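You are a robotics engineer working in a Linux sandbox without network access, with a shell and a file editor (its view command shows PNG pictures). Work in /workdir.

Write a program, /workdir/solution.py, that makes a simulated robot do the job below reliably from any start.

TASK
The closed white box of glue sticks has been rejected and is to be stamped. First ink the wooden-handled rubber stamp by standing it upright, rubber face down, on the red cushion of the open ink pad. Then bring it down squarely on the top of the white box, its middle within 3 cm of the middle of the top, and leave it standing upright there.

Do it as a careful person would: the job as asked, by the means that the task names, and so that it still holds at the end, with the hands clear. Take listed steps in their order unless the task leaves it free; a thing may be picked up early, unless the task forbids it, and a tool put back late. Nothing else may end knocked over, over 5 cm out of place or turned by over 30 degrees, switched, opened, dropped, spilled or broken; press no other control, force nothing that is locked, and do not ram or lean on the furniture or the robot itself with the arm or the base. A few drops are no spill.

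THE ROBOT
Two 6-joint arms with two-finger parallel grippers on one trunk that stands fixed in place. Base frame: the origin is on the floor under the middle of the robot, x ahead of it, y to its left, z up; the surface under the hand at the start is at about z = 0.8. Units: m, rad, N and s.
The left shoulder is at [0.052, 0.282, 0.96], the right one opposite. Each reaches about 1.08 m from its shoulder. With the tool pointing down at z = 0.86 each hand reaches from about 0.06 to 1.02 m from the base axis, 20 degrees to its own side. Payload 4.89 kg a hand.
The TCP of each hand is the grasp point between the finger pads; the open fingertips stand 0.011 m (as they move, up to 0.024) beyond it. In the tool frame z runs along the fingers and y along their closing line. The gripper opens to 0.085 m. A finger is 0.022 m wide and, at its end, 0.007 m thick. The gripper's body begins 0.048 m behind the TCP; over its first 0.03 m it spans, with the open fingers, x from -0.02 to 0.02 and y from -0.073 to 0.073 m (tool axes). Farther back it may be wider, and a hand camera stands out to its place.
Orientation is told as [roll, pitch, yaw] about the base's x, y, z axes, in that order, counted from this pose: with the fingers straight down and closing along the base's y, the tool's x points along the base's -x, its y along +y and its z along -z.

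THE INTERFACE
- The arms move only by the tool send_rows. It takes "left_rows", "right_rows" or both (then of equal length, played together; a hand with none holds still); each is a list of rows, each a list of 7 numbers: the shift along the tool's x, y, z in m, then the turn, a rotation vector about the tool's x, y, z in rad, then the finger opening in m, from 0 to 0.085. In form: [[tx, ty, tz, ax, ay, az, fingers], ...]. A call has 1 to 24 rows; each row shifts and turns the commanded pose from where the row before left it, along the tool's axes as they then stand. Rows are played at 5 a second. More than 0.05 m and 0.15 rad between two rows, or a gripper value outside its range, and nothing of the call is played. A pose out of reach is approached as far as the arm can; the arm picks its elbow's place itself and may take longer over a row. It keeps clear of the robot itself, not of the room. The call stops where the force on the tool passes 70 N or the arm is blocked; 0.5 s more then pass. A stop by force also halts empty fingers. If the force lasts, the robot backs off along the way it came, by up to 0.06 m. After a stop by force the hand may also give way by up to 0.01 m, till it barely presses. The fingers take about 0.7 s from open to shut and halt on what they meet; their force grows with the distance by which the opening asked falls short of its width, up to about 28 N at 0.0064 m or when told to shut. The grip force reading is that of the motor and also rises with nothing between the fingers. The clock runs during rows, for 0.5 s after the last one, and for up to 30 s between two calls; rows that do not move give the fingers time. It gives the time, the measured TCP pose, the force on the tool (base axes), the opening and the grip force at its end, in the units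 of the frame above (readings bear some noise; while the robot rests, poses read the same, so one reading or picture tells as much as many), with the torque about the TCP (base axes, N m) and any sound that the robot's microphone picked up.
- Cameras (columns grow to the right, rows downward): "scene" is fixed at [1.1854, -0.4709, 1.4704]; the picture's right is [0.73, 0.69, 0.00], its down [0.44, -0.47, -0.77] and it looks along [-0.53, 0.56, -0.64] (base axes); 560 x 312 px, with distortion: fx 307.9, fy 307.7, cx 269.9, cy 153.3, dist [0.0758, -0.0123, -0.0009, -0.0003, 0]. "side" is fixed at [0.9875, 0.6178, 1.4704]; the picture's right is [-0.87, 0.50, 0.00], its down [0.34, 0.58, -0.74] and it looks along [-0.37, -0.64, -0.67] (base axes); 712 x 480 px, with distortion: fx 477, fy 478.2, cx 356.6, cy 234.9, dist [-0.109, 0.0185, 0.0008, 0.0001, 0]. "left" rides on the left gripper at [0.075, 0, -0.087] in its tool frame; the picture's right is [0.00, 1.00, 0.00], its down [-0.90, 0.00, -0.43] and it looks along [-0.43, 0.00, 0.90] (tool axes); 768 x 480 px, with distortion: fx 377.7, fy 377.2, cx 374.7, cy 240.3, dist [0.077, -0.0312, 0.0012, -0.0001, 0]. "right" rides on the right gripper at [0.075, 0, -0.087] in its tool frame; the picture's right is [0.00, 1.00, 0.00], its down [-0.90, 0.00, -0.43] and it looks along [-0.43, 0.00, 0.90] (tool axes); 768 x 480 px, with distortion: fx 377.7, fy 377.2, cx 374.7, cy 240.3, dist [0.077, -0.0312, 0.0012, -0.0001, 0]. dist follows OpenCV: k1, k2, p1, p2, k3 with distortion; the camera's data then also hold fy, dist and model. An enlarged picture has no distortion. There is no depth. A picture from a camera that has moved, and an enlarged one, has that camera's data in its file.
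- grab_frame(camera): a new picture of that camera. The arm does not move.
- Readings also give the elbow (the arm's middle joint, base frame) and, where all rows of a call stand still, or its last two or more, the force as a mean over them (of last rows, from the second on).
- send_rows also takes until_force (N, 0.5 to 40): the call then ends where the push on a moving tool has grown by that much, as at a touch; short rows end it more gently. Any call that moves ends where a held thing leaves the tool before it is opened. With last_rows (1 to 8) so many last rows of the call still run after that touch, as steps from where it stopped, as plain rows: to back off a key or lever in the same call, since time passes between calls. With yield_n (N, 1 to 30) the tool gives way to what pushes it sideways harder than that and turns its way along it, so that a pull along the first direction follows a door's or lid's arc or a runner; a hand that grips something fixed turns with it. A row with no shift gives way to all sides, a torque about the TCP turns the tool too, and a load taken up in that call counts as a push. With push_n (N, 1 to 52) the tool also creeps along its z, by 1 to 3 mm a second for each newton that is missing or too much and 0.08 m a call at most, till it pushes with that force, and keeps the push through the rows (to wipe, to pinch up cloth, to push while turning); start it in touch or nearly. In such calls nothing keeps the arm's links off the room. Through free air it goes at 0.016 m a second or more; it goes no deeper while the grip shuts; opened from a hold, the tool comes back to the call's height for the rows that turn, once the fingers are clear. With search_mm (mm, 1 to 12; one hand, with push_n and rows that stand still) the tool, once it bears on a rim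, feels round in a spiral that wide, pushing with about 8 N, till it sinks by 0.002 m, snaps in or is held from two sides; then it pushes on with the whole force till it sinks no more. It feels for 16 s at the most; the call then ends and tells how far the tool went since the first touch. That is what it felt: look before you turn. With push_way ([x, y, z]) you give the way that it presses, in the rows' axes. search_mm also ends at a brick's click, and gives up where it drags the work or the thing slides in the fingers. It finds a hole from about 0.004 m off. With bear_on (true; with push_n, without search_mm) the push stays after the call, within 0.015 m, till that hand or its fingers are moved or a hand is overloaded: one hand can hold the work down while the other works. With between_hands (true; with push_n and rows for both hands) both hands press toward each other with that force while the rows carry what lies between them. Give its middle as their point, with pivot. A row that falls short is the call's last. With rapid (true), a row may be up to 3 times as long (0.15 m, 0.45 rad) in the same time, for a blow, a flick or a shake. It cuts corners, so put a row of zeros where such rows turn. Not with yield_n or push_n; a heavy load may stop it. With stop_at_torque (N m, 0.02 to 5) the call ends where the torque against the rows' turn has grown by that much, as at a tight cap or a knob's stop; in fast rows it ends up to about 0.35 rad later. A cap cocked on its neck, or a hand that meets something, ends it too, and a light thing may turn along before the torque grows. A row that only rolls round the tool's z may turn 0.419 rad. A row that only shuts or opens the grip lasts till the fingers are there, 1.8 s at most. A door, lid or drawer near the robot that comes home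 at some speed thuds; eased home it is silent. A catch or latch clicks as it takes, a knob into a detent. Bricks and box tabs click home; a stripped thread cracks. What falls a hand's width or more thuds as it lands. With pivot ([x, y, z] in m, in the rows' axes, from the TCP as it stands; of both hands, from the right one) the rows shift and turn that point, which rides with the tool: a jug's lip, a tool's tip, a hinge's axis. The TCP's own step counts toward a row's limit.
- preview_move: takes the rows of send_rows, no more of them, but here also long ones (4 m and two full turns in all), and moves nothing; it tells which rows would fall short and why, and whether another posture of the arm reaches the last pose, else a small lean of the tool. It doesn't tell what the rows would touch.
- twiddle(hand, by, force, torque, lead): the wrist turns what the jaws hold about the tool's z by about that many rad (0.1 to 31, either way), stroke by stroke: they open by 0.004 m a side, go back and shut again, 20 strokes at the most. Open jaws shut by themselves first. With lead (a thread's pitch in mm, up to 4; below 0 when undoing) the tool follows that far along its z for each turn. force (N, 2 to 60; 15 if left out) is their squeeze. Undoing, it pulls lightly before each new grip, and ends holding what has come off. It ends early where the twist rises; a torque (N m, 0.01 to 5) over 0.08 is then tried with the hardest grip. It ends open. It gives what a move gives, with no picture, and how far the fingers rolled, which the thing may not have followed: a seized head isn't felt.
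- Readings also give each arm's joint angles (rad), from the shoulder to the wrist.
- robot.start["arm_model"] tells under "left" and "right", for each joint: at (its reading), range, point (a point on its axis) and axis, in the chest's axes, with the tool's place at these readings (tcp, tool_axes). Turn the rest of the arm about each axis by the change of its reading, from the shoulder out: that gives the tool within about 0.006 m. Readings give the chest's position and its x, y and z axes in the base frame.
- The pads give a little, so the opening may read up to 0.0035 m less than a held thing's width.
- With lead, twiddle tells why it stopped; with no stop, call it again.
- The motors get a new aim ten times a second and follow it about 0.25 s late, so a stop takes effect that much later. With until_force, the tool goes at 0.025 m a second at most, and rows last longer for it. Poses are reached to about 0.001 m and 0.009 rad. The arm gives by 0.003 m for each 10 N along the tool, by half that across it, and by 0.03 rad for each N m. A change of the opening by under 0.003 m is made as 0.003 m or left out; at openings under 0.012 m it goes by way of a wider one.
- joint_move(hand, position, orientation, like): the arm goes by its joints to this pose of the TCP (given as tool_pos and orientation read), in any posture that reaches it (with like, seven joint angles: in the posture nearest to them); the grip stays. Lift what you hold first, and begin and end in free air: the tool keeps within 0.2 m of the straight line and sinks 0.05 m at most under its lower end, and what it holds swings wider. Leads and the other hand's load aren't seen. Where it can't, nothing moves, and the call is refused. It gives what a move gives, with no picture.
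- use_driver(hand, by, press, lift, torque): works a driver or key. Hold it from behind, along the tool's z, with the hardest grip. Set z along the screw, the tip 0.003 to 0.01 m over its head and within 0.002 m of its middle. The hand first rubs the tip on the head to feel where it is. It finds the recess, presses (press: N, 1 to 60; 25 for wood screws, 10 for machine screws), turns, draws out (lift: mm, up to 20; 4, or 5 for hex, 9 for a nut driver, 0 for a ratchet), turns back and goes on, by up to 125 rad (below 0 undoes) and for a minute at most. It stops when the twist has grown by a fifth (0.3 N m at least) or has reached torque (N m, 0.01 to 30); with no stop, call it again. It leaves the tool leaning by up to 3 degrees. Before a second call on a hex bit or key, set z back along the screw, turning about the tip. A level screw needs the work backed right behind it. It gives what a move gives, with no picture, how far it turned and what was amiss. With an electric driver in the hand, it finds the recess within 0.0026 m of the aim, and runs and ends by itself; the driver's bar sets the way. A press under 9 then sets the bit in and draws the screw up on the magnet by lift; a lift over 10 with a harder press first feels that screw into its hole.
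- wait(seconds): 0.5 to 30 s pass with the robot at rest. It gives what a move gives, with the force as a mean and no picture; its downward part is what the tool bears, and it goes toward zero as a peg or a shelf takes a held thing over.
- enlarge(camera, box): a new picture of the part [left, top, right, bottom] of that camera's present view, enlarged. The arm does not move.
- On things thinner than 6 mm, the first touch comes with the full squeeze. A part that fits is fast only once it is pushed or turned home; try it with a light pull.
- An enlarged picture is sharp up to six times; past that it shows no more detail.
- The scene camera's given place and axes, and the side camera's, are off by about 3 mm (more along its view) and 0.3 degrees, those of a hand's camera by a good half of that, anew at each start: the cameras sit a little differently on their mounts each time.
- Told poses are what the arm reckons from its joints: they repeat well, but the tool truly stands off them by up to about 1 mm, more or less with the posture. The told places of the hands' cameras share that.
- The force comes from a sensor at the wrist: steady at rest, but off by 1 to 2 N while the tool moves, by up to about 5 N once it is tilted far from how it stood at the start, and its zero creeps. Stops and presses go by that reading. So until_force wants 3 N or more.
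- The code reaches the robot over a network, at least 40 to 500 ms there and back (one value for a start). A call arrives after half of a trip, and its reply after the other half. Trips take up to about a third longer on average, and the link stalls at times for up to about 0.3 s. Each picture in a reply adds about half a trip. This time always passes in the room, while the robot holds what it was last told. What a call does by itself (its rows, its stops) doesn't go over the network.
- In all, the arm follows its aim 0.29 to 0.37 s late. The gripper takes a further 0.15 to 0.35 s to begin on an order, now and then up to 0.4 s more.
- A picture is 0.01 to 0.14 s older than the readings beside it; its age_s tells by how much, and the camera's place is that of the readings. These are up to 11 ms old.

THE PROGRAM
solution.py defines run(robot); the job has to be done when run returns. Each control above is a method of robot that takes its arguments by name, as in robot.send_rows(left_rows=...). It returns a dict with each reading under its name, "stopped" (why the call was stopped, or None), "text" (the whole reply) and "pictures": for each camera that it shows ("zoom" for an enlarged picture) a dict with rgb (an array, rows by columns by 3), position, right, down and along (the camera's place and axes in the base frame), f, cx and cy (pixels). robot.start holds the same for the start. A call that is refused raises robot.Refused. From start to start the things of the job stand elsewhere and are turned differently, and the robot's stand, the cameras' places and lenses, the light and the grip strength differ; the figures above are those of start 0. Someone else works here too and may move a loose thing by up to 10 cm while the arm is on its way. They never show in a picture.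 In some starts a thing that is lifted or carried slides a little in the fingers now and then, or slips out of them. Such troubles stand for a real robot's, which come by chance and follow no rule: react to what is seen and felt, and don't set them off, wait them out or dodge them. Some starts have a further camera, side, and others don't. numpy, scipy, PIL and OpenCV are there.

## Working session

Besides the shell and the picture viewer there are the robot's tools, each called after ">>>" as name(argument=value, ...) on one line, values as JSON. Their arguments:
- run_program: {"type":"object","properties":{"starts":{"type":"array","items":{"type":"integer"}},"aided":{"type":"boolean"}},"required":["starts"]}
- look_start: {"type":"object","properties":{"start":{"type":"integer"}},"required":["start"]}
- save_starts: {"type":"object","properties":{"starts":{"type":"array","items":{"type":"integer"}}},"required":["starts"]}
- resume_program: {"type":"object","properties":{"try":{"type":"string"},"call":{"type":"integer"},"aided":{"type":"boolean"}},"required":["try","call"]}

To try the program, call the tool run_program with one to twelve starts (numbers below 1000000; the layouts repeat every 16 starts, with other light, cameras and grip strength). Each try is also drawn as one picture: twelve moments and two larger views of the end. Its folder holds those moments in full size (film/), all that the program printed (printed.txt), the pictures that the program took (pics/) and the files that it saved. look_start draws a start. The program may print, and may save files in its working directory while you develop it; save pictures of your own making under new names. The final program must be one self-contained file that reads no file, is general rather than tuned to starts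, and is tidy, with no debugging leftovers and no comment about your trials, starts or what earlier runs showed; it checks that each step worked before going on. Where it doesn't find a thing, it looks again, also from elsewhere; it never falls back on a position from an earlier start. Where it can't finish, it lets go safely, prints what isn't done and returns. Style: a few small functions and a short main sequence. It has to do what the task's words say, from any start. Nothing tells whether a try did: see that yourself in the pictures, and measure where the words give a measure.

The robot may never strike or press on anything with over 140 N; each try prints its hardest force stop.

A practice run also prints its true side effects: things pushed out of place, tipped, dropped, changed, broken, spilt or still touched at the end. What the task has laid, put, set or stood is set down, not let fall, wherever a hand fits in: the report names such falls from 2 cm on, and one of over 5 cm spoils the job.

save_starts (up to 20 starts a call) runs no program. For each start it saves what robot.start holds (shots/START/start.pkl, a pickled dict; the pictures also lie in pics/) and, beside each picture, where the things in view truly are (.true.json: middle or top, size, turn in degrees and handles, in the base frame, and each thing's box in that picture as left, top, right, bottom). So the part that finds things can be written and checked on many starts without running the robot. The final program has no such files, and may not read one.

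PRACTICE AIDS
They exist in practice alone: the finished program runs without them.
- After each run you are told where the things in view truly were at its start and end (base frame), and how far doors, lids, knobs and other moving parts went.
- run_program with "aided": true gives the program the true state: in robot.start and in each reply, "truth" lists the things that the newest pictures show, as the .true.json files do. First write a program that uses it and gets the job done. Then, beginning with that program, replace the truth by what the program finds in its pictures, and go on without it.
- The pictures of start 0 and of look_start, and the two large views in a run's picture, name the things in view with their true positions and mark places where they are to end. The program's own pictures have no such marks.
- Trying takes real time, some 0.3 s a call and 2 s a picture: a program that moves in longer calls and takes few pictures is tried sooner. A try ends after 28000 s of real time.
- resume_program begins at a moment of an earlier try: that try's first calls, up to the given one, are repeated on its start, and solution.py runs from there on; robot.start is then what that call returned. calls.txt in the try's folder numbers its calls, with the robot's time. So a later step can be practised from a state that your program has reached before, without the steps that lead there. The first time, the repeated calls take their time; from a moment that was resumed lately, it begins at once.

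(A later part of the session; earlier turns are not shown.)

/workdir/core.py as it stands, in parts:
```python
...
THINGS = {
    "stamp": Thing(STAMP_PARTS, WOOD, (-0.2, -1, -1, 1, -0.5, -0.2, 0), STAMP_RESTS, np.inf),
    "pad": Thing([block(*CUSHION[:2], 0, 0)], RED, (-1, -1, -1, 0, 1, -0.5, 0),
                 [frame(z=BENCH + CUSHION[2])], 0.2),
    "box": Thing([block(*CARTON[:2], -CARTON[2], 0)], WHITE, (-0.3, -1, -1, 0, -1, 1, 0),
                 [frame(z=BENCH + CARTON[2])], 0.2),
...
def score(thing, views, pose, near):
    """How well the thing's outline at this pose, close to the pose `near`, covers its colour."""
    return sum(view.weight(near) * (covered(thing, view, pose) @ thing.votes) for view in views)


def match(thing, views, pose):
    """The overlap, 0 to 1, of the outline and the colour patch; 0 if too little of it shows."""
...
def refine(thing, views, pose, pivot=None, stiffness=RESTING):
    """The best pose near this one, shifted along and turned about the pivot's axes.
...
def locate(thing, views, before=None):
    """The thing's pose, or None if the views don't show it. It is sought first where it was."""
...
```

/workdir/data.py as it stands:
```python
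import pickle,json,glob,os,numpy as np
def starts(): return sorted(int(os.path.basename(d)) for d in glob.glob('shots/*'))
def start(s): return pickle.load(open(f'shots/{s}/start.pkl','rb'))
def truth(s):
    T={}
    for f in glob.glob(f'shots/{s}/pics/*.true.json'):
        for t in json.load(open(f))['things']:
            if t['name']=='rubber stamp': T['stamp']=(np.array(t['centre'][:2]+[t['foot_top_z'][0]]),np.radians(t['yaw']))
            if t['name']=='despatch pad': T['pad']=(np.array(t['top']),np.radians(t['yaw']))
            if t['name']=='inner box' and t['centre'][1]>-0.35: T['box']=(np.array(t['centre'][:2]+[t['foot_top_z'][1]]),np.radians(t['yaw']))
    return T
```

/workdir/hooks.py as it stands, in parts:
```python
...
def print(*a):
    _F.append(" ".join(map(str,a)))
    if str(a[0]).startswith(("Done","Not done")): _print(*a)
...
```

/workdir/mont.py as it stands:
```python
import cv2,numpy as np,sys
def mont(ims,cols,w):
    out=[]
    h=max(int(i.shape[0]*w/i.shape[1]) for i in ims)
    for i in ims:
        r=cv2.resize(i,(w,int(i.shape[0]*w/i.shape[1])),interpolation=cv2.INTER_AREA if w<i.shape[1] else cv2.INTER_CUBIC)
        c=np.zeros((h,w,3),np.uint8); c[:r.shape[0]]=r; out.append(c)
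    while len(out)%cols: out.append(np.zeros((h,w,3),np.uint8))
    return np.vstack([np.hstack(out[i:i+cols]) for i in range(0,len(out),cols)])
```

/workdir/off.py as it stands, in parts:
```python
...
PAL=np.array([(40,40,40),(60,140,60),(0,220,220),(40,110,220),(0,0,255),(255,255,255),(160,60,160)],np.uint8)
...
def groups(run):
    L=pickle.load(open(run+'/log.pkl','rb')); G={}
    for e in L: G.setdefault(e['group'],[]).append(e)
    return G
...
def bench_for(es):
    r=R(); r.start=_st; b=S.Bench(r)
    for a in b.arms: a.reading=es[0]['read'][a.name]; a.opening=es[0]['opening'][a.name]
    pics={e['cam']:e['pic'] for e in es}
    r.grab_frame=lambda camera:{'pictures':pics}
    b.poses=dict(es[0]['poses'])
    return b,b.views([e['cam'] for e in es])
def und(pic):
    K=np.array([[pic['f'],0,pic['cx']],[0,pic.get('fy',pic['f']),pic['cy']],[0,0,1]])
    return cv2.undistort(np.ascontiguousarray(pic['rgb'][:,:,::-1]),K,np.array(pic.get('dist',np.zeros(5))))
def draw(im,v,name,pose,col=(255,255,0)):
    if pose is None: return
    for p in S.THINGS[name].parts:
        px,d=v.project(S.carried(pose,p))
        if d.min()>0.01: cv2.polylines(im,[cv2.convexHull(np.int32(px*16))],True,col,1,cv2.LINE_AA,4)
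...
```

>>> run_program(starts=[1600,1612,1614,1615,1610,1604,1608,1603,1607,1609,1613,1602], aided=true)

```text
start 1600: the program ran to its end; ended at 97 s after 60 calls; force stops 0; side effects: none; picture: runs/010_start1600/film.png
truly, at the start (base frame, m): rubber stamp middle [0.934, 0.272, 0.839], turned -90.0 degrees; despatch pad top [0.881, 0.063, 0.814], turned 88.0 degrees; inner box middle [0.845, -0.161, 0.83], turned -43.0 degrees; glue stick middle [0.84, 0.375, 0.852], turned 66.0 degrees; glue stick middle [0.832, 0.43, 0.852], turned 66.0 degrees; glue stick middle [0.794, 0.54, 0.852], turned 75.0 degrees; glue stick middle [0.849, 0.485, 0.852], turned 27.0 degrees; glue stick middle [0.808, 0.595, 0.852], turned 75.0 degrees
truly, at the end (base frame, m): rubber stamp middle [0.844, -0.162, 0.899], turned -129.0 degrees; despatch pad top [0.881, 0.063, 0.814], turned 88.0 degrees; inner box middle [0.845, -0.161, 0.83], turned -43.0 degrees; glue stick middle [0.832, 0.43, 0.852], turned 66.0 degrees; glue stick middle [0.84, 0.375, 0.852], turned 66.0 degrees; glue stick middle [0.794, 0.54, 0.852], turned 75.0 degrees; glue stick middle [0.849, 0.485, 0.852], turned 27.0 degrees; inner box middle [0.82, -0.45, 0.83], turned -91.0 degrees
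truly, parts that move: boxing table second drawer slides from 0 (shut) to 330 (open) mm: -0 at the start, -0 to -0 on the way, -0 at the end
Done: the stamp is inked and stands on the white box.

start 1612: the program ran to its end; ended at 97 s after 62 calls; force stops 0; side effects: none; picture: runs/010_start1612/film.png
truly, at the start (base frame, m): rubber stamp middle [0.897, 0.213, 0.839], turned -90.0 degrees; despatch pad top [1.091, 0.181, 0.814], turned 107.0 degrees; inner box middle [0.958, -0.147, 0.83], turned -86.0 degrees; inner box middle [0.87, -0.45, 0.83], turned -91.0 degrees
truly, at the end (base frame, m): rubber stamp middle [0.945, -0.132, 0.899], turned -106.0 degrees; despatch pad top [1.091, 0.181, 0.814], turned 107.0 degrees; inner box middle [0.958, -0.147, 0.83], turned -86.0 degrees; glue stick middle [0.882, 0.43, 0.852], turned 66.0 degrees; glue stick middle [0.89, 0.375, 0.852], turned 66.0 degrees; glue stick middle [0.844, 0.54, 0.852], turned 75.0 degrees; inner box middle [0.87, -0.45, 0.83], turned -91.0 degrees; glue stick middle [0.899, 0.485, 0.852], turned 27.0 degrees
truly, parts that move: boxing table second drawer slides from 0 (shut) to 330 (open) mm: -0 at the start, -0 to -0 on the way, -0 at the end
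Done: the stamp is inked and stands on the white box.

start 1614: the program ran to its end; ended at 144 s after 78 calls; force stops 0; side effects: none; picture: runs/010_start1614/film.png
truly, at the start (base frame, m): rubber stamp middle [0.943, 0.245, 0.839], turned -90.0 degrees; despatch pad top [0.809, 0.18, 0.814], turned 140.0 degrees; inner box middle [1.003, 0.036, 0.83], turned -75.0 degrees; ink pad middle [0.786, 0.152, 0.808], turned 140.0 degrees
truly, at the end (base frame, m): rubber stamp middle [0.998, 0.04, 0.899], turned -80.0 degrees; despatch pad top [0.809, 0.18, 0.814], turned 140.0 degrees; inner box middle [1.003, 0.036, 0.83], turned -75.0 degrees; glue stick middle [0.882, 0.43, 0.852], turned 66.0 degrees; glue stick middle [0.89, 0.375, 0.852], turned 66.0 degrees; glue stick middle [0.844, 0.54, 0.852], turned 75.0 degrees; inner box middle [0.87, -0.45, 0.83], turned -91.0 degrees; glue stick middle [0.899, 0.485, 0.852], turned 27.0 degrees
truly, parts that move: boxing table second drawer slides from 0 (shut) to 330 (open) mm: -0 at the start, -0 to -0 on the way, -0 at the end
Done: the stamp is inked and stands on the white box.

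start 1615: the program ran to its end; ended at 121 s after 71 calls; force stops 0; side effects: none; picture: runs/010_start1615/film.png
truly, at the start (base frame, m): rubber stamp middle [0.741, 0.086, 0.839], turned -90.0 degrees; despatch pad top [0.964, -0.022, 0.814], turned 3.0 degrees; inner box middle [0.89, -0.199, 0.83], turned 164.0 degrees; glue stick middle [0.84, 0.325, 0.852], turned 66.0 degrees; glue stick middle [0.832, 0.38, 0.852], turned 66.0 degrees; glue stick middle [0.849, 0.435, 0.852], turned 27.0 degrees; glue stick middle [0.794, 0.49, 0.852], turned 75.0 degrees; glue stick middle [0.808, 0.545, 0.852], turned 75.0 degrees; glue stick middle [0.824, 0.6, 0.852], turned 30.0 degrees
truly, at the end (base frame, m): rubber stamp middle [0.891, -0.198, 0.899], turned 164.0 degrees; despatch pad top [0.964, -0.022, 0.814], turned 3.0 degrees; inner box middle [0.89, -0.199, 0.83], turned 164.0 degrees; glue stick middle [0.832, 0.38, 0.852], turned 66.0 degrees; glue stick middle [0.794, 0.49, 0.852], turned 75.0 degrees; glue stick middle [0.84, 0.325, 0.852], turned 66.0 degrees; glue stick middle [0.849, 0.435, 0.852], turned 27.0 degrees; glue stick middle [0.808, 0.545, 0.852], turned 75.0 degrees; inner box middle [0.82, -0.5, 0.83], turned -91.0 degrees
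truly, parts that move: boxing table second drawer slides from 0 (shut) to 330 (open) mm: -0 at the start, -0 to -0 on the way, -0 at the end
Done: the stamp is inked and stands on the white box.

start 1610: the program ran to its end; ended at 88 s after 60 calls; force stops 0; side effects: none; picture: runs/010_start1610/film.png
truly, at the start (base frame, m): rubber stamp middle [1.088, 0.215, 0.839], turned -90.0 degrees; despatch pad top [0.956, 0.022, 0.814], turned -65.0 degrees; inner box middle [0.987, -0.141, 0.83], turned -160.0 degrees; glue stick middle [0.89, 0.375, 0.852], turned 66.0 degrees; glue stick middle [0.882, 0.43, 0.852], turned 66.0 degrees
truly, at the end (base frame, m): rubber stamp middle [0.988, -0.145, 0.899], turned -69.0 degrees; despatch pad top [0.956, 0.022, 0.814], turned -65.0 degrees; inner box middle [0.987, -0.141, 0.83], turned -160.0 degrees; glue stick middle [0.882, 0.43, 0.852], turned 66.0 degrees; glue stick middle [0.89, 0.375, 0.852], turned 66.0 degrees; glue stick middle [0.844, 0.54, 0.852], turned 75.0 degrees
truly, parts that move: boxing table second drawer slides from 0 (shut) to 330 (open) mm: -0 at the start, -0 to -0 on the way, -0 at the end
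Done: the stamp is inked and stands on the white box.

start 1604: the program ran to its end; ended at 110 s after 62 calls; force stops 0; side effects: none; picture: runs/010_start1604/film.png
truly, at the start (base frame, m): rubber stamp middle [1.05, 0.133, 0.839], turned -90.0 degrees; despatch pad top [0.888, 0.096, 0.814], turned -62.0 degrees; inner box middle [0.969, -0.173, 0.83], turned 150.0 degrees; inner box middle [0.87, -0.45, 0.83], turned -91.0 degrees
truly, at the end (base frame, m): rubber stamp middle [0.968, -0.172, 0.899], turned -120.0 degrees; despatch pad top [0.888, 0.095, 0.814], turned -62.0 degrees; inner box middle [0.969, -0.173, 0.83], turned 150.0 degrees; glue stick middle [0.882, 0.43, 0.852], turned 66.0 degrees; glue stick middle [0.89, 0.375, 0.852], turned 66.0 degrees; glue stick middle [0.844, 0.54, 0.852], turned 75.0 degrees; inner box middle [0.87, -0.45, 0.83], turned -91.0 degrees
truly, parts that move: boxing table second drawer slides from 0 (shut) to 330 (open) mm: -0 at the start, -0 to -0 on the way, -0 at the end
Done: the stamp is inked and stands on the white box.

start 1608: the program ran to its end; ended at 97 s after 61 calls; force stops 0; side effects: none; picture: runs/010_start1608/film.png
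truly, at the start (base frame, m): rubber stamp middle [0.956, 0.242, 0.839], turned -90.0 degrees; despatch pad top [0.737, 0.126, 0.814], turned 41.0 degrees; inner box middle [1.002, -0.156, 0.83], turned 39.0 degrees; ink pad middle [0.713, 0.153, 0.808], turned 41.0 degrees; glue stick middle [0.84, 0.375, 0.852], turned 66.0 degrees; glue stick middle [0.832, 0.43, 0.852], turned 66.0 degrees; glue stick middle [0.794, 0.54, 0.852], turned 75.0 degrees; glue stick middle [0.848, 0.485, 0.852], turned 27.0 degrees
truly, at the end (base frame, m): rubber stamp middle [1.001, -0.156, 0.899], turned -140.0 degrees; despatch pad top [0.737, 0.126, 0.814], turned 41.0 degrees; inner box middle [1.002, -0.156, 0.83], turned 39.0 degrees; glue stick middle [0.832, 0.43, 0.852], turned 66.0 degrees; glue stick middle [0.84, 0.375, 0.852], turned 66.0 degrees; glue stick middle [0.794, 0.54, 0.852], turned 75.0 degrees; glue stick middle [0.848, 0.485, 0.852], turned 27.0 degrees; inner box middle [0.82, -0.45, 0.83], turned -91.0 degrees
truly, parts that move: boxing table second drawer slides from 0 (shut) to 330 (open) mm: -0 at the start, -0 to -0 on the way, -0 at the end
Done: the stamp is inked and stands on the white box.

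start 1603: the program ran to its end; ended at 93 s after 60 calls; force stops 0; side effects: none; picture: runs/010_start1603/film.png
truly, at the start (base frame, m): rubber stamp middle [0.904, 0.096, 0.839], turned -90.0 degrees; despatch pad top [0.74, 0.05, 0.814], turned 146.0 degrees; inner box middle [0.913, -0.061, 0.83], turned 145.0 degrees; ink pad middle [0.72, 0.02, 0.808], turned 146.0 degrees; glue stick middle [0.84, 0.375, 0.852], turned 66.0 degrees; glue stick middle [0.832, 0.43, 0.852], turned 66.0 degrees
truly, at the end (base frame, m): rubber stamp middle [0.908, -0.06, 0.899], turned -35.0 degrees; despatch pad top [0.74, 0.05, 0.814], turned 146.0 degrees; inner box middle [0.913, -0.061, 0.83], turned 145.0 degrees; glue stick middle [0.832, 0.43, 0.852], turned 66.0 degrees; glue stick middle [0.84, 0.375, 0.852], turned 66.0 degrees; glue stick middle [0.794, 0.54, 0.852], turned 75.0 degrees; glue stick middle [0.849, 0.485, 0.852], turned 27.0 degrees; inner box middle [0.82, -0.45, 0.83], turned -91.0 degrees; glue stick middle [0.808, 0.595, 0.852], turned 75.0 degrees
truly, parts that move: boxing table second drawer slides from 0 (shut) to 330 (open) mm: -0 at the start, -0 to -0 on the way, -0 at the end
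Done: the stamp is inked and stands on the white box.

start 1607: the program ran to its end; ended at 86 s after 60 calls; force stops 0; side effects: none; picture: runs/010_start1607/film.png
truly, at the start (base frame, m): rubber stamp middle [0.761, 0.13, 0.839], turned -90.0 degrees; despatch pad top [0.829, -0.013, 0.814], turned 72.0 degrees; inner box middle [0.993, -0.112, 0.83], turned 3.0 degrees
truly, at the end (base frame, m): rubber stamp middle [0.996, -0.118, 0.899], turned -84.0 degrees; despatch pad top [0.829, -0.013, 0.814], turned 72.0 degrees; inner box middle [0.993, -0.112, 0.83], turned 3.0 degrees; glue stick middle [0.832, 0.43, 0.852], turned 66.0 degrees; glue stick middle [0.84, 0.375, 0.852], turned 66.0 degrees; glue stick middle [0.794, 0.54, 0.852], turned 75.0 degrees; inner box middle [0.82, -0.45, 0.83], turned -91.0 degrees; glue stick middle [0.849, 0.485, 0.852], turned 27.0 degrees
truly, parts that move: boxing table second drawer slides from 0 (shut) to 330 (open) mm: -0 at the start, -0 to -0 on the way, -0 at the end
Done: the stamp is inked and stands on the white box.

start 1609: the program ran to its end; ended at 114 s after 61 calls; force stops 0; side effects: none; picture: runs/010_start1609/film.png
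truly, at the start (base frame, m): rubber stamp middle [1.028, 0.173, 0.839], turned -90.0 degrees; despatch pad top [0.816, 0.137, 0.814], turned -94.0 degrees; inner box middle [0.921, -0.124, 0.83], turned 170.0 degrees; glue stick middle [0.89, 0.425, 0.852], turned 66.0 degrees; glue stick middle [0.882, 0.48, 0.852], turned 66.0 degrees; glue stick middle [0.844, 0.59, 0.852], turned 75.0 degrees; ink pad middle [0.852, 0.134, 0.808], turned -94.0 degrees; glue stick middle [0.898, 0.535, 0.852], turned 27.0 degrees
truly, at the end (base frame, m): rubber stamp middle [0.916, -0.123, 0.899], turned -99.0 degrees; despatch pad top [0.816, 0.137, 0.814], turned -94.0 degrees; inner box middle [0.921, -0.124, 0.83], turned 170.0 degrees; glue stick middle [0.89, 0.425, 0.852], turned 66.0 degrees; glue stick middle [0.882, 0.48, 0.852], turned 66.0 degrees; inner box middle [0.87, -0.4, 0.83], turned -91.0 degrees
truly, parts that move: boxing table second drawer slides from 0 (shut) to 330 (open) mm: -0 at the start, -0 to -0 on the way, -0 at the end
Done: the stamp is inked and stands on the white box.

start 1613: the program ran to its end; ended at 97 s after 63 calls; force stops 0; side effects: none; picture: runs/010_start1613/film.png
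truly, at the start (base frame, m): rubber stamp middle [0.951, 0.25, 0.839], turned -90.0 degrees; despatch pad top [0.788, 0.228, 0.814], turned -164.0 degrees; inner box middle [0.915, -0.127, 0.83], turned 22.0 degrees; inner box middle [0.77, -0.4, 0.83], turned -91.0 degrees; glue stick middle [0.79, 0.425, 0.852], turned 66.0 degrees; ink pad middle [0.798, 0.193, 0.808], turned -164.0 degrees
truly, at the end (base frame, m): rubber stamp middle [0.913, -0.129, 0.899], turned -158.0 degrees; despatch pad top [0.788, 0.228, 0.814], turned -164.0 degrees; inner box middle [0.915, -0.127, 0.83], turned 22.0 degrees; glue stick middle [0.79, 0.425, 0.852], turned 66.0 degrees; glue stick middle [0.782, 0.48, 0.852], turned 66.0 degrees; inner box middle [0.77, -0.4, 0.83], turned -91.0 degrees; glue stick middle [0.799, 0.535, 0.852], turned 27.0 degrees; glue stick middle [0.744, 0.59, 0.852], turned 75.0 degrees; inner box middle [0.77, -0.57, 0.83], turned -89.0 degrees
truly, parts that move: boxing table second drawer slides from 0 (shut) to 330 (open) mm: -0 at the start, -0 to -0 on the way, -0 at the end
Done: the stamp is inked and stands on the white box.

start 1602: the program ran to its end; ended at 113 s after 61 calls; force stops 0; side effects: none; picture: runs/010_start1602/film.png
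truly, at the start (base frame, m): rubber stamp middle [0.792, 0.22, 0.839], turned -90.0 degrees; despatch pad top [0.946, 0.062, 0.814], turned -158.0 degrees; inner box middle [0.959, -0.158, 0.83], turned -6.0 degrees; inner box middle [0.77, -0.45, 0.83], turned -91.0 degrees; glue stick middle [0.79, 0.375, 0.852], turned 66.0 degrees; glue stick middle [0.782, 0.43, 0.852], turned 66.0 degrees
truly, at the end (base frame, m): rubber stamp middle [0.961, -0.158, 0.899], turned 173.0 degrees; despatch pad top [0.946, 0.062, 0.814], turned -158.0 degrees; inner box middle [0.959, -0.158, 0.83], turned -6.0 degrees; glue stick middle [0.79, 0.375, 0.852], turned 66.0 degrees; glue stick middle [0.782, 0.43, 0.852], turned 66.0 degrees; glue stick middle [0.799, 0.485, 0.852], turned 27.0 degrees; glue stick middle [0.744, 0.54, 0.852], turned 75.0 degrees; inner box middle [0.77, -0.45, 0.83], turned -91.0 degrees; glue stick middle [0.758, 0.595, 0.852], turned 75.0 degrees
truly, parts that move: boxing table second drawer slides from 0 (shut) to 330 (open) mm: -0 at the start, -0 to -0 on the way, -0 at the end
Done: the stamp is inked and stands on the white box.
```

```bash
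cd /workdir && for r in runs/010*; do echo "== $r"; grep 'PLAN\|False\|HELD\*\|left the tool\|stamp None' $r/dev.txt | cut -c1-200; done
```

```text
== runs/010_start1600
PLAN pad stage 0 left hold 0.031 cost 0.08 pick [ 0.933  0.27   0.856 -0.    -0.087 -0.262] put [ 0.878  0.061  0.87   0.    -0.087 -0.312] slack [0.052 0.042] room [0.041 0.041] 0.2s
PLAN box stage 0 right hold 0.031 cost 0.47 pick [ 0.879  0.057  0.87   0.    -0.262  0.524] put [ 0.845 -0.163  0.916  0.    -0.262 -0.084] slack [0.03  0.136] room [0.041 0.041] 0.4s
   g12 HELD* (0.8451 -0.1649 0.8898 yaw 47.6 tilt 3.0) m=0.90 (0.85) ERR [-1.5  0.  -1.2] mm yaw -1.4 truetilt 0 | prior ERR [-0.5  0.7 -0.7] mm yaw -0.1 truetilt 0
== runs/010_start1602
PLAN pad stage 0 left hold 0.031 cost 0.60 pick [ 0.791  0.221  0.856 -0.    -0.349  0.785] put [ 0.944  0.066  0.87  -0.    -0.349 -0.434] slack [0.198 0.045] room [0.041 0.041] 0.2s
PLAN box stage 0 right hold 0.031 cost 1.44 pick [ 0.945  0.063  0.87   0.    -0.524  0.524] put [ 0.959 -0.157  0.916  0.    -0.524  0.003] slack [0.024 0.085] room [0.041 0.041] 0.1s
   g12 HELD* (0.9503 -0.1558 0.8957 yaw -7.6 tilt 3.7) m=0.93 (0.88) ERR [-3.2  1.1  4.7] mm yaw 0.4 truetilt 0 | prior ERR [ 2.   0.8 -0.2] mm yaw 1.4 truetilt 0
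== runs/010_start1603
PLAN pad stage 0 left hold 0.031 cost 0.24 pick [ 0.902  0.097  0.856  0.    -0.175 -1.047] put [ 0.736  0.053  0.87   0.    -0.175 -0.064] slack [0.047 0.182] room [0.041 0.041] 0.3s
PLAN box stage 0 right hold 0.031 cost 0.31 pick [ 0.735  0.055  0.87   0.    -0.262  0.524] put [ 0.911 -0.058  0.916  0.    -0.262  0.452] slack [0.152 0.045] room [0.041 0.041] 0.6s
   g12 HELD* (0.9073 -0.0557 0.8917 yaw 144.9 tilt 3.9) m=0.90 (0.85) ERR [-0.   1.7  2.6] mm yaw -0.1 truetilt 0 | prior ERR [ 3.5  2.2 -0.1] mm yaw 0.5 truetilt 0
== runs/010_start1604
PLAN pad stage 0 left hold 0.031 cost 2.19 pick [ 1.052  0.135  0.856  0.    -0.698 -0.262] put [ 0.89   0.098  0.87   0.    -0.698  0.304] slack [0.028 0.136] room [0.04  0.041] 0.0s
PLAN box stage 0 right hold 0.031 cost 0.85 pick [ 0.888  0.098  0.87   0.    -0.436  0.785] put [ 0.969 -0.173  0.916  0.    -0.436 -0.238] slack [0.037 0.053] room [0.041 0.041] 0.2s
   g12 HELD* (0.9656 -0.1740 0.8906 yaw -120.9 tilt 2.8) m=0.92 (0.89) ERR [ 0.4 -0.5  1.6] mm yaw 1.1 truetilt 0 | prior ERR [ 2.1 -0.4 -0. ] mm yaw 2.4 truetilt 0
== runs/010_start1607
PLAN pad stage 0 left hold 0.031 cost 0.06 pick [ 0.761  0.128  0.856  0.    -0.087  0.   ] put [ 0.828 -0.014  0.87   0.    -0.087 -0.322] slack [0.176 0.052] room [0.036 0.041] 0.5s
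PLAN box stage 0 right hold 0.031 cost 1.16 pick [ 0.829 -0.017  0.87  -0.    -0.524  0.   ] put [ 0.994 -0.111  0.916  0.    -0.524  0.44 ] slack [0.151 0.043] room [0.041 0.041] 0.3s
   g12 HELD* (0.9982 -0.1168 0.8929 yaw 95.7 tilt 2.1) m=0.88 (0.84) ERR [4.  1.  0.9] mm yaw -0.3 truetilt 2 | prior ERR [ 6.3  1.5 -1.7] mm yaw -0.9 truetilt 2
== runs/010_start1608
PLAN pad stage 0 left hold 0.031 cost 0.20 pick [ 0.958  0.243  0.856 -0.    -0.175  0.   ] put [ 0.735  0.127  0.87  -0.    -0.175 -0.905] slack [0.043 0.214] room [0.041 0.041] 0.2s
PLAN box stage 0 right hold 0.031 cost 1.13 pick [ 0.738  0.127  0.87  -0.    -0.524  0.524] put [ 1.004 -0.157  0.916  0.    -0.524  0.466] slack [0.16  0.045] room [0.039 0.041] 0.4s
== runs/010_start1609
PLAN pad stage 0 left hold 0.031 cost 1.14 pick [ 1.026  0.174  0.856 -0.    -0.524 -0.262] put [ 0.814  0.137  0.87  -0.    -0.524 -0.332] slack [0.037 0.228] room [0.041 0.037] 0.1s
   g5 HELD* (0.8168 0.1369 0.8423 yaw 85.3 tilt 1.9) m=0.92 (0.89) ERR [ 0.8  0.1 -0.7] mm yaw 1.3 truetilt 0 | prior ERR [-0.7  0.   0.4] mm yaw 1.2 truetilt 0
PLAN box stage 0 right hold 0.031 cost 0.32 pick [ 0.813  0.139  0.87   0.    -0.262  0.524] put [ 0.919 -0.121  0.916  0.    -0.262  0.565] slack [0.04  0.057] room [0.041 0.041] 0.4s
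== runs/010_start1610
PLAN pad stage 0 left hold 0.031 cost 3.10 pick [ 1.089  0.215  0.856 -0.    -0.698 -0.262] put [ 0.956  0.021  0.87  -0.    -0.698  0.169] slack [0.011 0.053] room [0.029 0.041] 0.0s
   g5 HELD* (0.9586 0.0211 0.8405 yaw 104.0 tilt 0.2) m=0.83 (0.76) ERR [-0.3 -0.8 -3.5] mm yaw 0.0 truetilt 0 | prior ERR [-2.9 -0.4 -0.2] mm yaw 9.8 truetilt 0
PLAN box stage 0 right hold 0.031 cost 1.18 pick [ 0.956  0.017  0.87   0.    -0.524  0.262] put [ 0.988 -0.141  0.916  0.    -0.524  0.205] slack [0.033 0.057] room [0.041 0.041] 0.1s
   g12 HELD* (0.9974 -0.1506 0.8871 yaw 113.0 tilt 2.8) m=0.85 (0.81) ERR [-1.  -1.3 -2.9] mm yaw -2.0 truetilt 1 | prior ERR [-2.3 -0.9 -0.7] mm yaw -1.0 truetilt 1
== runs/010_start1612
PLAN pad stage 0 left hold 0.031 cost 4.09 pick [ 0.897  0.213  0.856  0.    -0.785 -0.524] put [ 1.082  0.187  0.87   0.    -0.785 -0.241] slack [0.207 0.022] room [0.04 0.02] 0.1s
PLAN box stage 0 left hold 0.031 cost 5.54 pick [ 1.082  0.188  0.87  -0.    -0.785  0.   ] put [ 0.948 -0.135  0.916  0.    -0.785 -0.505] slack [0.016 0.02 ] room [0.02  0.042] 0.0s
   g12 HELD* (0.9449 -0.1327 0.8895 yaw -104.6 tilt 3.5) m=0.83 (0.80) ERR [ 3.5 -2.5  0.5] mm yaw 4.4 truetilt 0 | prior ERR [ 3.9 -3.   0.2] mm yaw 7.2 truetilt 0
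== runs/010_start1613
PLAN pad stage 0 left hold 0.031 cost 0.25 pick [ 0.951  0.249  0.856  0.    -0.175  0.   ] put [ 0.787  0.225  0.87  -0.    -0.175 -1.273] slack [0.051 0.182] room [0.041 0.041] 0.2s
PLAN box stage 0 right hold 0.031 cost 0.81 pick [ 0.786  0.225  0.87  -0.    -0.436  0.524] put [ 0.914 -0.128  0.916 -0.    -0.436  0.605] slack [0.042 0.103] room [0.041 0.041] 0.4s
== runs/010_start1614
PLAN pad stage 0 left hold 0.031 cost 0.22 pick [ 0.945  0.245  0.856  0.    -0.175 -0.262] put [ 0.809  0.177  0.87   0.    -0.175  0.59 ] slack [0.056 0.151] room [0.03  0.041] 0.2s
  #17 t=33.1 l n=19  pos [0.9207, 0.2343, 0.9006] ori [-0.003, -0.172, -0.121] F [0.3, 0.1, 0.1] w 0.0000 el 0.83 j6 -0.06 stopped in row 7 (left hand): the held thing left the tool; the commanded pos
STEP put False
STEP put False
STEP put False
PLAN pad stage 0 left hold 0.031 cost 0.23 pick [ 0.938  0.241  0.856  0.    -0.175 -0.262] put [ 0.809  0.176  0.87   0.    -0.175  0.73 ] slack [0.063 0.146] room [0.03  0.041] 0.2s
PLAN box stage 0 left hold 0.031 cost 2.10 pick [ 0.812  0.173  0.87   0.    -0.698  0.262] put [ 1.005  0.036  0.916 -0.    -0.698 -0.409] slack [0.243 0.036] room [0.041 0.041] 0.2s
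   g16 HELD* (1.0077 0.0436 0.8893 yaw 106.1 tilt 5.1) m=0.86 (0.75) ERR [ 4.2 -0.8 -1.8] mm yaw 5.1 truetilt 4 | prior ERR [ 4.4 -2.5 -1.2] mm yaw 2.7 truetilt 4
== runs/010_start1615
PLAN pad stage 0 right hold 0.031 cost 1.25 pick [ 0.741  0.084  0.856  0.    -0.524  1.833] put [ 0.963 -0.022  0.87   0.    -0.524  0.302] slack [0.11  0.044] room [0.041 0.041] 0.2s
   g5 HELD* (0.9618 -0.0232 0.8454 yaw 3.3 tilt 1.9) m=0.91 (0.90) ERR [-0.2 -0.5  1.3] mm yaw -0.7 truetilt 1 | prior ERR [ 0.3 -0.1  0.2] mm yaw 0.6 truetilt 1
PLAN box stage 0 right hold 0.031 cost 1.02 pick [ 0.966 -0.024  0.87  -0.    -0.436  0.524] put [ 0.891 -0.199  0.916 -0.    -0.436  0.213] slack [0.027 0.148] room [0.041 0.041] 0.2s
STEP take False
PLAN box stage 0 right hold 0.031 cost 1.22 pick [ 0.965 -0.023  0.87  -0.    -0.524  0.   ] put [ 0.891 -0.199  0.916 -0.    -0.524 -0.234] slack [0.033 0.151] room [0.041 0.041] 0.2s
   g14 HELD* (0.8868 -0.1975 0.8918 yaw -16.4 tilt 3.2) m=0.95 (0.93) ERR [-1.1 -0.   1.7] mm yaw -0.4 truetilt 0 | prior ERR [ 1.3 -0.9 -0.4] mm yaw 0.1 truetilt 0
   g16 HELD* (0.8881 -0.1971 0.8643 yaw -16.3 tilt 1.7) m=0.96 (0.94) ERR [-2.8  0.4  3.3] mm yaw -0.3 truetilt 2 | prior ERR [-1.  -0.2  2. ] mm yaw -0.2 truetilt 2
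```

View /workdir/runs/010_start1614/film.png

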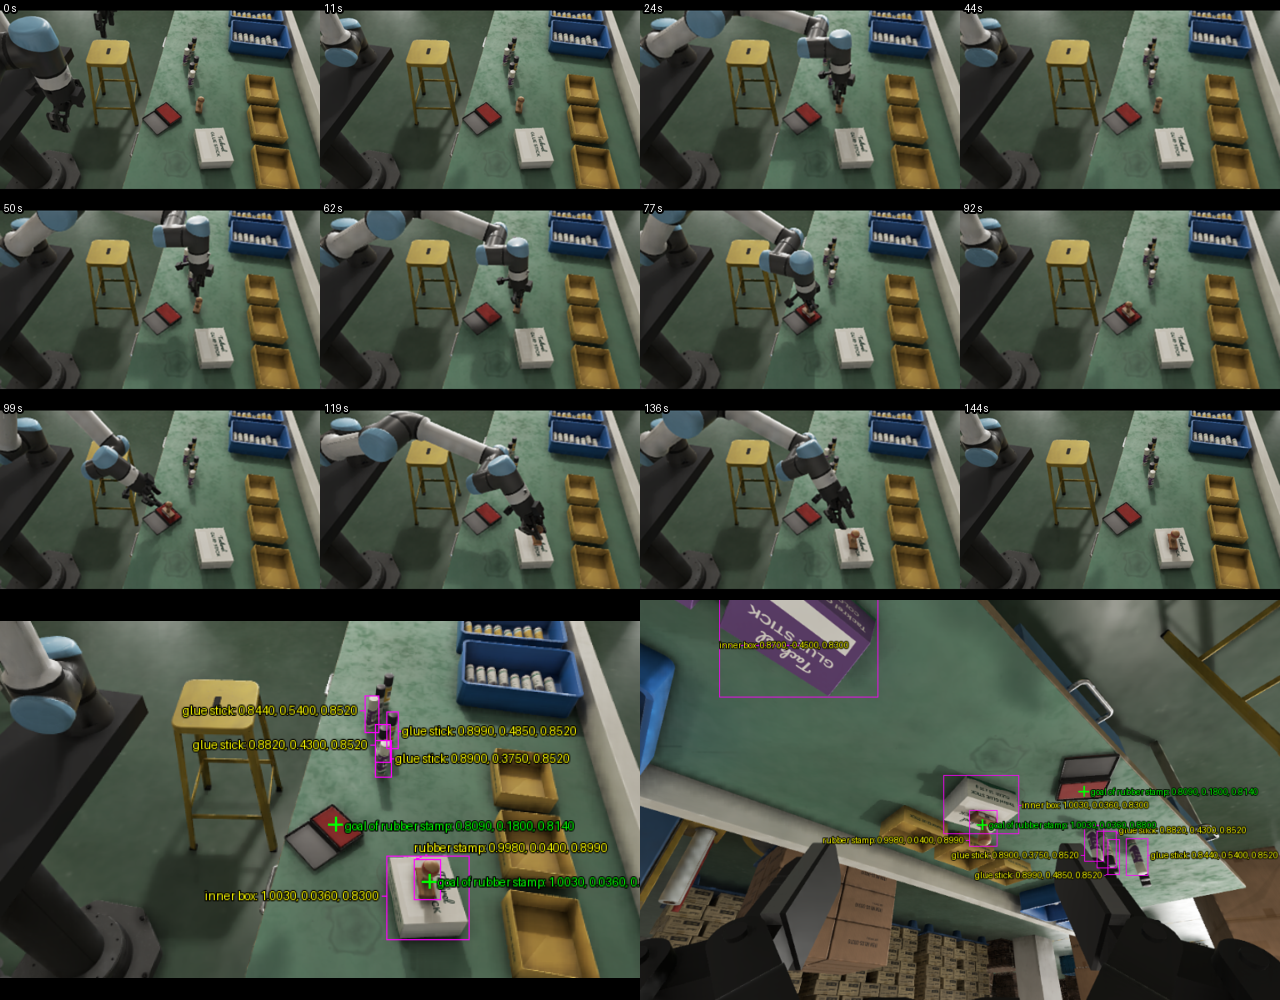

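```bash
cd /workdir && awk '/PLAN box/{c++} c==1' runs/010_start1615/dev.txt | cut -c1-210; sed -n 1,45p runs/010_start1614/dev.txt | cut -c1-210
```

```text
PLAN box stage 0 right hold 0.031 cost 1.02 pick [ 0.966 -0.024  0.87  -0.    -0.436  0.524] put [ 0.891 -0.199  0.916 -0.    -0.436  0.213] slack [0.027 0.148] room [0.041 0.041] 0.2s
  #35 t=65.8 r n=21  pos [0.9334, -0.0388, 0.9414] ori [0.002, -0.437, 0.531] F [-1.0, -2.3, 0.1] w 0.0595 el 0.70 j6 -0.27 
   g9 stamp (0.9648 -0.0222 0.8140 yaw 3.3 tilt 0.0) m=0.91 0.0s ERR [ 0.8 -1.2  0. ] mm yaw -1.7 truetilt 0
   g9 pad   (0.9623 -0.0243 0.8140 yaw 2.2 tilt 0.0) m=0.81 0.0s ERR [-1.7 -2.3  0. ] mm yaw -0.8 truetilt None
   g9 box   (0.9025 -0.2041 0.8600 yaw -121.6 tilt 0.0) m=0.78 0.3s ERR [12.5 -5.1  0. ] mm yaw 74.4 truetilt 0
STEP take False
  #38 t=68.2 r n=2  pos [0.9334, -0.0389, 0.9413] ori [0.002, -0.437, 0.531] F [-0.8, -2.5, -0.2] w 0.0595 el 0.70 j6 -0.27 
  #39 t=70.7 r n=8  pos [0.9048, -0.0562, 1.0141] ori [0.002, -0.437, 0.531] F [-0.3, -0.9, -0.1] w 0.0595 el 0.80 j6 -0.28 
  #40 t=75.8 r n=19  pos [0.6596, -0.3793, 1.2213] ori [0.002, -0.517, 0.747] F [0.2, -1.0, -0.2] w 0.0595 el 1.50 j6 -1.03 
   g10 stamp (0.9651 -0.0235 0.8140 yaw -2.5 tilt 0.0) m=0.85 0.0s ERR [ 1.1 -2.5  0. ] mm yaw -7.5 truetilt 0
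   g10 pad   (0.9627 -0.0244 0.8140 yaw 0.4 tilt 0.0) m=0.69 0.3s ERR [-1.3 -2.4  0. ] mm yaw -2.6 truetilt None
   g10 box   (0.8913 -0.1988 0.8600 yaw 164.1 tilt 0.0) m=0.94 0.5s ERR [1.3 0.2 0. ] mm yaw 0.1 truetilt 0
  #1 t=4.5 r n=17  pos [0.6599, -0.3798, 1.2202] ori [-0.003, -0.519, 0.754] F [-0.2, 0.8, -1.5] w 0.0852 el 1.50 j6 -1.04 
  #2 t=9.2 l n=17  pos [0.6601, 0.3798, 1.2202] ori [0.003, -0.52, -0.752] F [0.8, -0.6, -1.3] w 0.0852 el 1.50 j6 -1.04 
   g1 stamp (0.9455 0.2445 0.8000 yaw 89.0 tilt 0.0) m=0.87 1.0s ERR [ 2.5 -0.5  0. ] mm yaw -1.0 truetilt 0
   g1 pad   (0.8093 0.1771 0.8140 yaw 137.8 tilt 0.0) m=0.83 0.4s ERR [ 0.3 -2.9  0. ] mm yaw -2.2 truetilt None
   g1 box   (1.0055 0.0361 0.8600 yaw 105.0 tilt 0.0) m=0.92 0.4s ERR [2.5 0.1 0. ] mm yaw -0.0 truetilt 0
PLAN pad stage 0 left hold 0.031 cost 0.22 pick [ 0.945  0.245  0.856  0.    -0.175 -0.262] put [ 0.809  0.177  0.87   0.    -0.175  0.59 ] slack [0.056 0.151] room [0.03  0.041] 0.2s
  #7 t=18.5 l n=17  pos [0.9311, 0.2475, 0.9351] ori [0.0, -0.176, -0.263] F [0.4, -0.4, 0.3] w 0.0592 el 0.74 j6 -0.23 
   g2 stamp (0.9441 0.2464 0.8000 yaw 89.6 tilt 0.0) m=0.93 0.0s ERR [1.1 1.4 0. ] mm yaw -0.4 truetilt 0
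   g2 pad   (0.8126 0.1819 0.8140 yaw 141.2 tilt 0.0) m=0.87 0.0s ERR [3.6 1.9 0. ] mm yaw 1.2 truetilt None
   g2 box   (1.0066 0.0371 0.8600 yaw 104.9 tilt 0.0) m=0.96 0.0s ERR [3.6 1.1 0. ] mm yaw -0.1 truetilt 0
  #10 t=23.3 l n=8 {'until_force': 10} pos [0.9394, 0.2485, 0.885] ori [-0.002, -0.176, -0.263] F [-0.2, 0.0, 0.5] w 0.0592 el 0.76 j6 -0.23 
   g3 stamp (0.9436 0.2462 0.8000 yaw 89.4 tilt 0.0) m=0.94 0.0s ERR [0.6 1.2 0. ] mm yaw -0.6 truetilt 0
   g3 pad   (0.8128 0.1823 0.8140 yaw 142.1 tilt 0.0) m=0.89 0.0s ERR [3.8 2.3 0. ] mm yaw 2.1 truetilt None
   g3 box   (1.0055 0.0361 0.8600 yaw 104.4 tilt 0.0) m=0.95 0.0s ERR [2.5 0.1 0. ] mm yaw -0.6 truetilt 0
  #13 t=27.2 l n=5 {'until_force': 10} pos [0.9436, 0.2457, 0.8561] ori [-0.002, -0.176, -0.255] F [-0.1, -0.4, 0.3] w 0.0592 el 0.76 j6 -0.22 
   g4 stamp (0.9441 0.2463 0.8000 yaw 90.8 tilt 0.0) m=0.94 0.0s ERR [1.1 1.3 0. ] mm yaw 0.8 truetilt 0
   g4 pad   (0.8119 0.1803 0.8140 yaw 142.6 tilt 0.0) m=0.87 0.0s ERR [2.9 0.3 0. ] mm yaw 2.6 truetilt None
   g4 box   (1.0057 0.0364 0.8600 yaw 104.9 tilt 0.0) m=0.93 0.0s ERR [2.7 0.4 0. ] mm yaw -0.1 truetilt 0
  #16 t=30.6 l n=2  pos [0.9436, 0.2458, 0.8563] ori [-0.002, -0.176, -0.255] F [0.2, -0.5, 1.0] w 0.0308 el 0.76 j6 -0.22 
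STEP take True
  #17 t=33.1 l n=19  pos [0.9207, 0.2343, 0.9006] ori [-0.003, -0.172, -0.121] F [0.3, 0.1, 0.1] w 0.0000 el 0.83 j6 -0.06 stopped in row 7 (left hand): the held thing left the tool; the commanded pose is now t
STEP put False
STEP put False
STEP put False
  #18 t=35.4 l n=2  pos [0.9207, 0.2343, 0.9006] ori [-0.005, -0.173, -0.119] F [0.2, -0.1, 0.9] w 0.0592 el 0.83 j6 -0.06 
  #19 t=38.0 l n=8  pos [0.9068, 0.2367, 0.9799] ori [-0.005, -0.173, -0.119] F [1.2, -0.4, 0.1] w 0.0592 el 0.78 j6 -0.07 
  #20 t=42.5 l n=16  pos [0.6601, 0.3794, 1.2192] ori [-0.001, -0.519, -0.745] F [1.0, -0.5, -0.1] w 0.0592 el 1.50 j6 -1.03 
   g5 stamp (0.9380 0.2407 0.8000 yaw 83.3 tilt 0.0) m=0.87 0.1s ERR [3.  0.7 0. ] mm yaw 0.3 truetilt 0
   g5 pad   (0.8091 0.1761 0.8140 yaw 140.1 tilt 0.0) m=0.83 0.0s ERR [ 0.1 -3.9  0. ] mm yaw 0.1 truetilt None
   g5 box   (1.0051 0.0361 0.8600 yaw 105.1 tilt 0.0) m=0.92 0.0s ERR [2.1 0.1 0. ] mm yaw 0.1 truetilt 0
PLAN pad stage 0 left hold 0.031 cost 0.23 pick [ 0.938  0.241  0.856  0.    -0.175 -0.262] put [ 0.809  0.176  0.87   0.    -0.175  0.73 ] slack [0.063 0.146] room [0.03  0.041] 0.2s
  #25 t=50.2 l n=17  pos [0.9242, 0.2434, 0.9355] ori [0.002, -0.179, -0.265] F [-0.9, -0.1, 0.8] w 0.0592 el 0.78 j6 -0.22 
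   g6 stamp (0.9361 0.2417 0.8000 yaw 82.6 tilt 0.0) m=0.93 0.0s ERR [1.1 1.7 0. ] mm yaw -0.4 truetilt 0
   g6 pad   (0.8125 0.1822 0.8140 yaw 140.5 tilt 0.0) m=0.88 0.0s ERR [3.5 2.2 0. ] mm yaw 0.5 truetilt None
   g6 box   (1.0066 0.0376 0.8600 yaw 105.1 tilt 0.0) m=0.95 0.0s ERR [3.6 1.6 0. ] mm yaw 0.1 truetilt 0
  #28 t=55.0 l n=8 {'until_force': 10} pos [0.9313, 0.2438, 0.8856] ori [-0.004, -0.173, -0.265] F [0.6, -0.6, 0.7] w 0.0592 el 0.80 j6 -0.23 
   g7 stamp (0.9360 0.2417 0.8000 yaw 82.8 tilt 0.0) m=0.94 0.0s ERR [1.  1.7 0. ] mm yaw -0.2 truetilt 0
   g7 pad   (0.8134 0.1833 0.8140 yaw 140.7 tilt 0.0) m=0.91 0.0s ERR [4.4 3.3 0. ] mm yaw 0.7 truetilt None
   g7 box   (1.0059 0.0360 0.8600 yaw 104.7 tilt 0.0) m=0.95 0.0s ERR [2.9 0.  0. ] mm yaw -0.3 truetilt 0
  #31 t=59.0 l n=6 {'until_force': 10} pos [0.936, 0.2413, 0.8562] ori [0.005, -0.176, -0.26] F [-0.1, -1.0, 0.1] w 0.0592 el 0.81 j6 -0.21 
   g8 stamp (0.9361 0.2418 0.8000 yaw 83.8 tilt 0.0) m=0.94 0.0s ERR [1.1 1.8 0. ] mm yaw 0.8 truetilt 0
   g8 pad   (0.8118 0.1812 0.8140 yaw 141.6 tilt 0.0) m=0.88 0.0s ERR [2.8 1.2 0. ] mm yaw 1.6 truetilt None
   g8 box   (1.0068 0.0364 0.8600 yaw 104.6 tilt 0.0) m=0.94 0.0s ERR [3.8 0.4 0. ] mm yaw -0.4 truetilt 0
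  #34 t=62.4 l n=2  pos [0.9361, 0.2413, 0.8566] ori [0.005, -0.176, -0.26] F [-0.1, -1.0, 0.8] w 0.0308 el 0.81 j6 -0.21 
STEP take True
```

```bash
cd /workdir && cat off.py; cat > t2.py <<'E'
from hb import *
import sys
ims=[]
run,name=sys.argv[1:3]
G=groups(run)
for g in map(int,sys.argv[3:]):
    es=G[g]; b,vs=bench_for(es); T=S.THINGS[name]
    p=b.poses.get(name); q=S.locate(T,vs,p); r=S.refine(T,vs,p)
    for n,x in (('prior',p),('refined',r),('located',q)):
        if x is not None: print(g,n,x[:3,3].round(4),'yaw %.1f match %.2f merit %.3g'%(np.degrees(np.arctan2(x[1,0],x[0,0])),S.match(T,vs,x),S.score(T,vs,x,p)))
    for e,v in zip(es,vs):
        im=und(e['pic']); lab=PAL[v.colours]
        draw(lab,v,name,p)
        if q is not None: draw(lab,v,name,q,(255,0,0))
        ims+=[im,lab]
cv2.imwrite('v/a.png',mont(ims,2,700))
E
python t2.py runs/010_start1615 box 9
```

```text
import pickle, importlib, sys, numpy as np, cv2, glob
import core as S
from mont import mont
PAL=np.array([(40,40,40),(60,140,60),(0,220,220),(40,110,220),(0,0,255),(255,255,255),(160,60,160)],np.uint8)
class R: pass
def groups(run):
    L=pickle.load(open(run+'/log.pkl','rb')); G={}
    for e in L: G.setdefault(e['group'],[]).append(e)
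    return G
import data
_st=data.start(0)
def bench_for(es):
    r=R(); r.start=_st; b=S.Bench(r)
    for a in b.arms: a.reading=es[0]['read'][a.name]; a.opening=es[0]['opening'][a.name]
    pics={e['cam']:e['pic'] for e in es}
    r.grab_frame=lambda camera:{'pictures':pics}
    b.poses=dict(es[0]['poses'])
    return b,b.views([e['cam'] for e in es])
def und(pic):
    K=np.array([[pic['f'],0,pic['cx']],[0,pic.get('fy',pic['f']),pic['cy']],[0,0,1]])
    return cv2.undistort(np.ascontiguousarray(pic['rgb'][:,:,::-1]),K,np.array(pic.get('dist',np.zeros(5))))
def draw(im,v,name,pose,col=(255,255,0)):
    if pose is None: return
    for p in S.THINGS[name].parts:
        px,d=v.project(S.carried(pose,p))
        if d.min()>0.01: cv2.polylines(im,[cv2.convexHull(np.int32(px*16))],True,col,1,cv2.LINE_AA,4)
def truepose(t,name):
    if name=='pad': return S.frame(*t['top'],yaw=np.radians(t['yaw']))
    if name=='box': return S.frame(*t['centre'][:2],t['foot_top_z'][1],yaw=np.radians(t['yaw']))
    return S.frame(*t['centre'],yaw=np.radians(t['yaw']))@S.frame(z=-0.039)
def hmap(b):
    solid=b.distances<0
    h=(solid*np.arange(solid.shape[2])).max(2)
    im=cv2.applyColorMap(np.uint8(h*24),cv2.COLORMAP_JET); im[h==0]=0
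    im=cv2.resize(im,None,fx=5,fy=5,interpolation=cv2.INTER_NEAREST)
    for n,p in b.poses.items():
        for part in S.THINGS[n].parts:
            q=(S.carried(p,part)[:,:2]-S.WORK_AREA[0])/0.01*5+2
            cv2.polylines(im,[cv2.convexHull(np.int32(q[:,::-1]))],True,(255,255,255),1)
    return im
9 prior [ 0.8913 -0.1989  0.86  ] yaw 164.1 match 0.70 merit 0.0217
9 refined [ 0.888  -0.2011  0.86  ] yaw 165.9 match 0.73 merit 0.0229
9 located [ 0.9025 -0.2041  0.86  ] yaw -121.6 match 0.78 merit 0.0235
```

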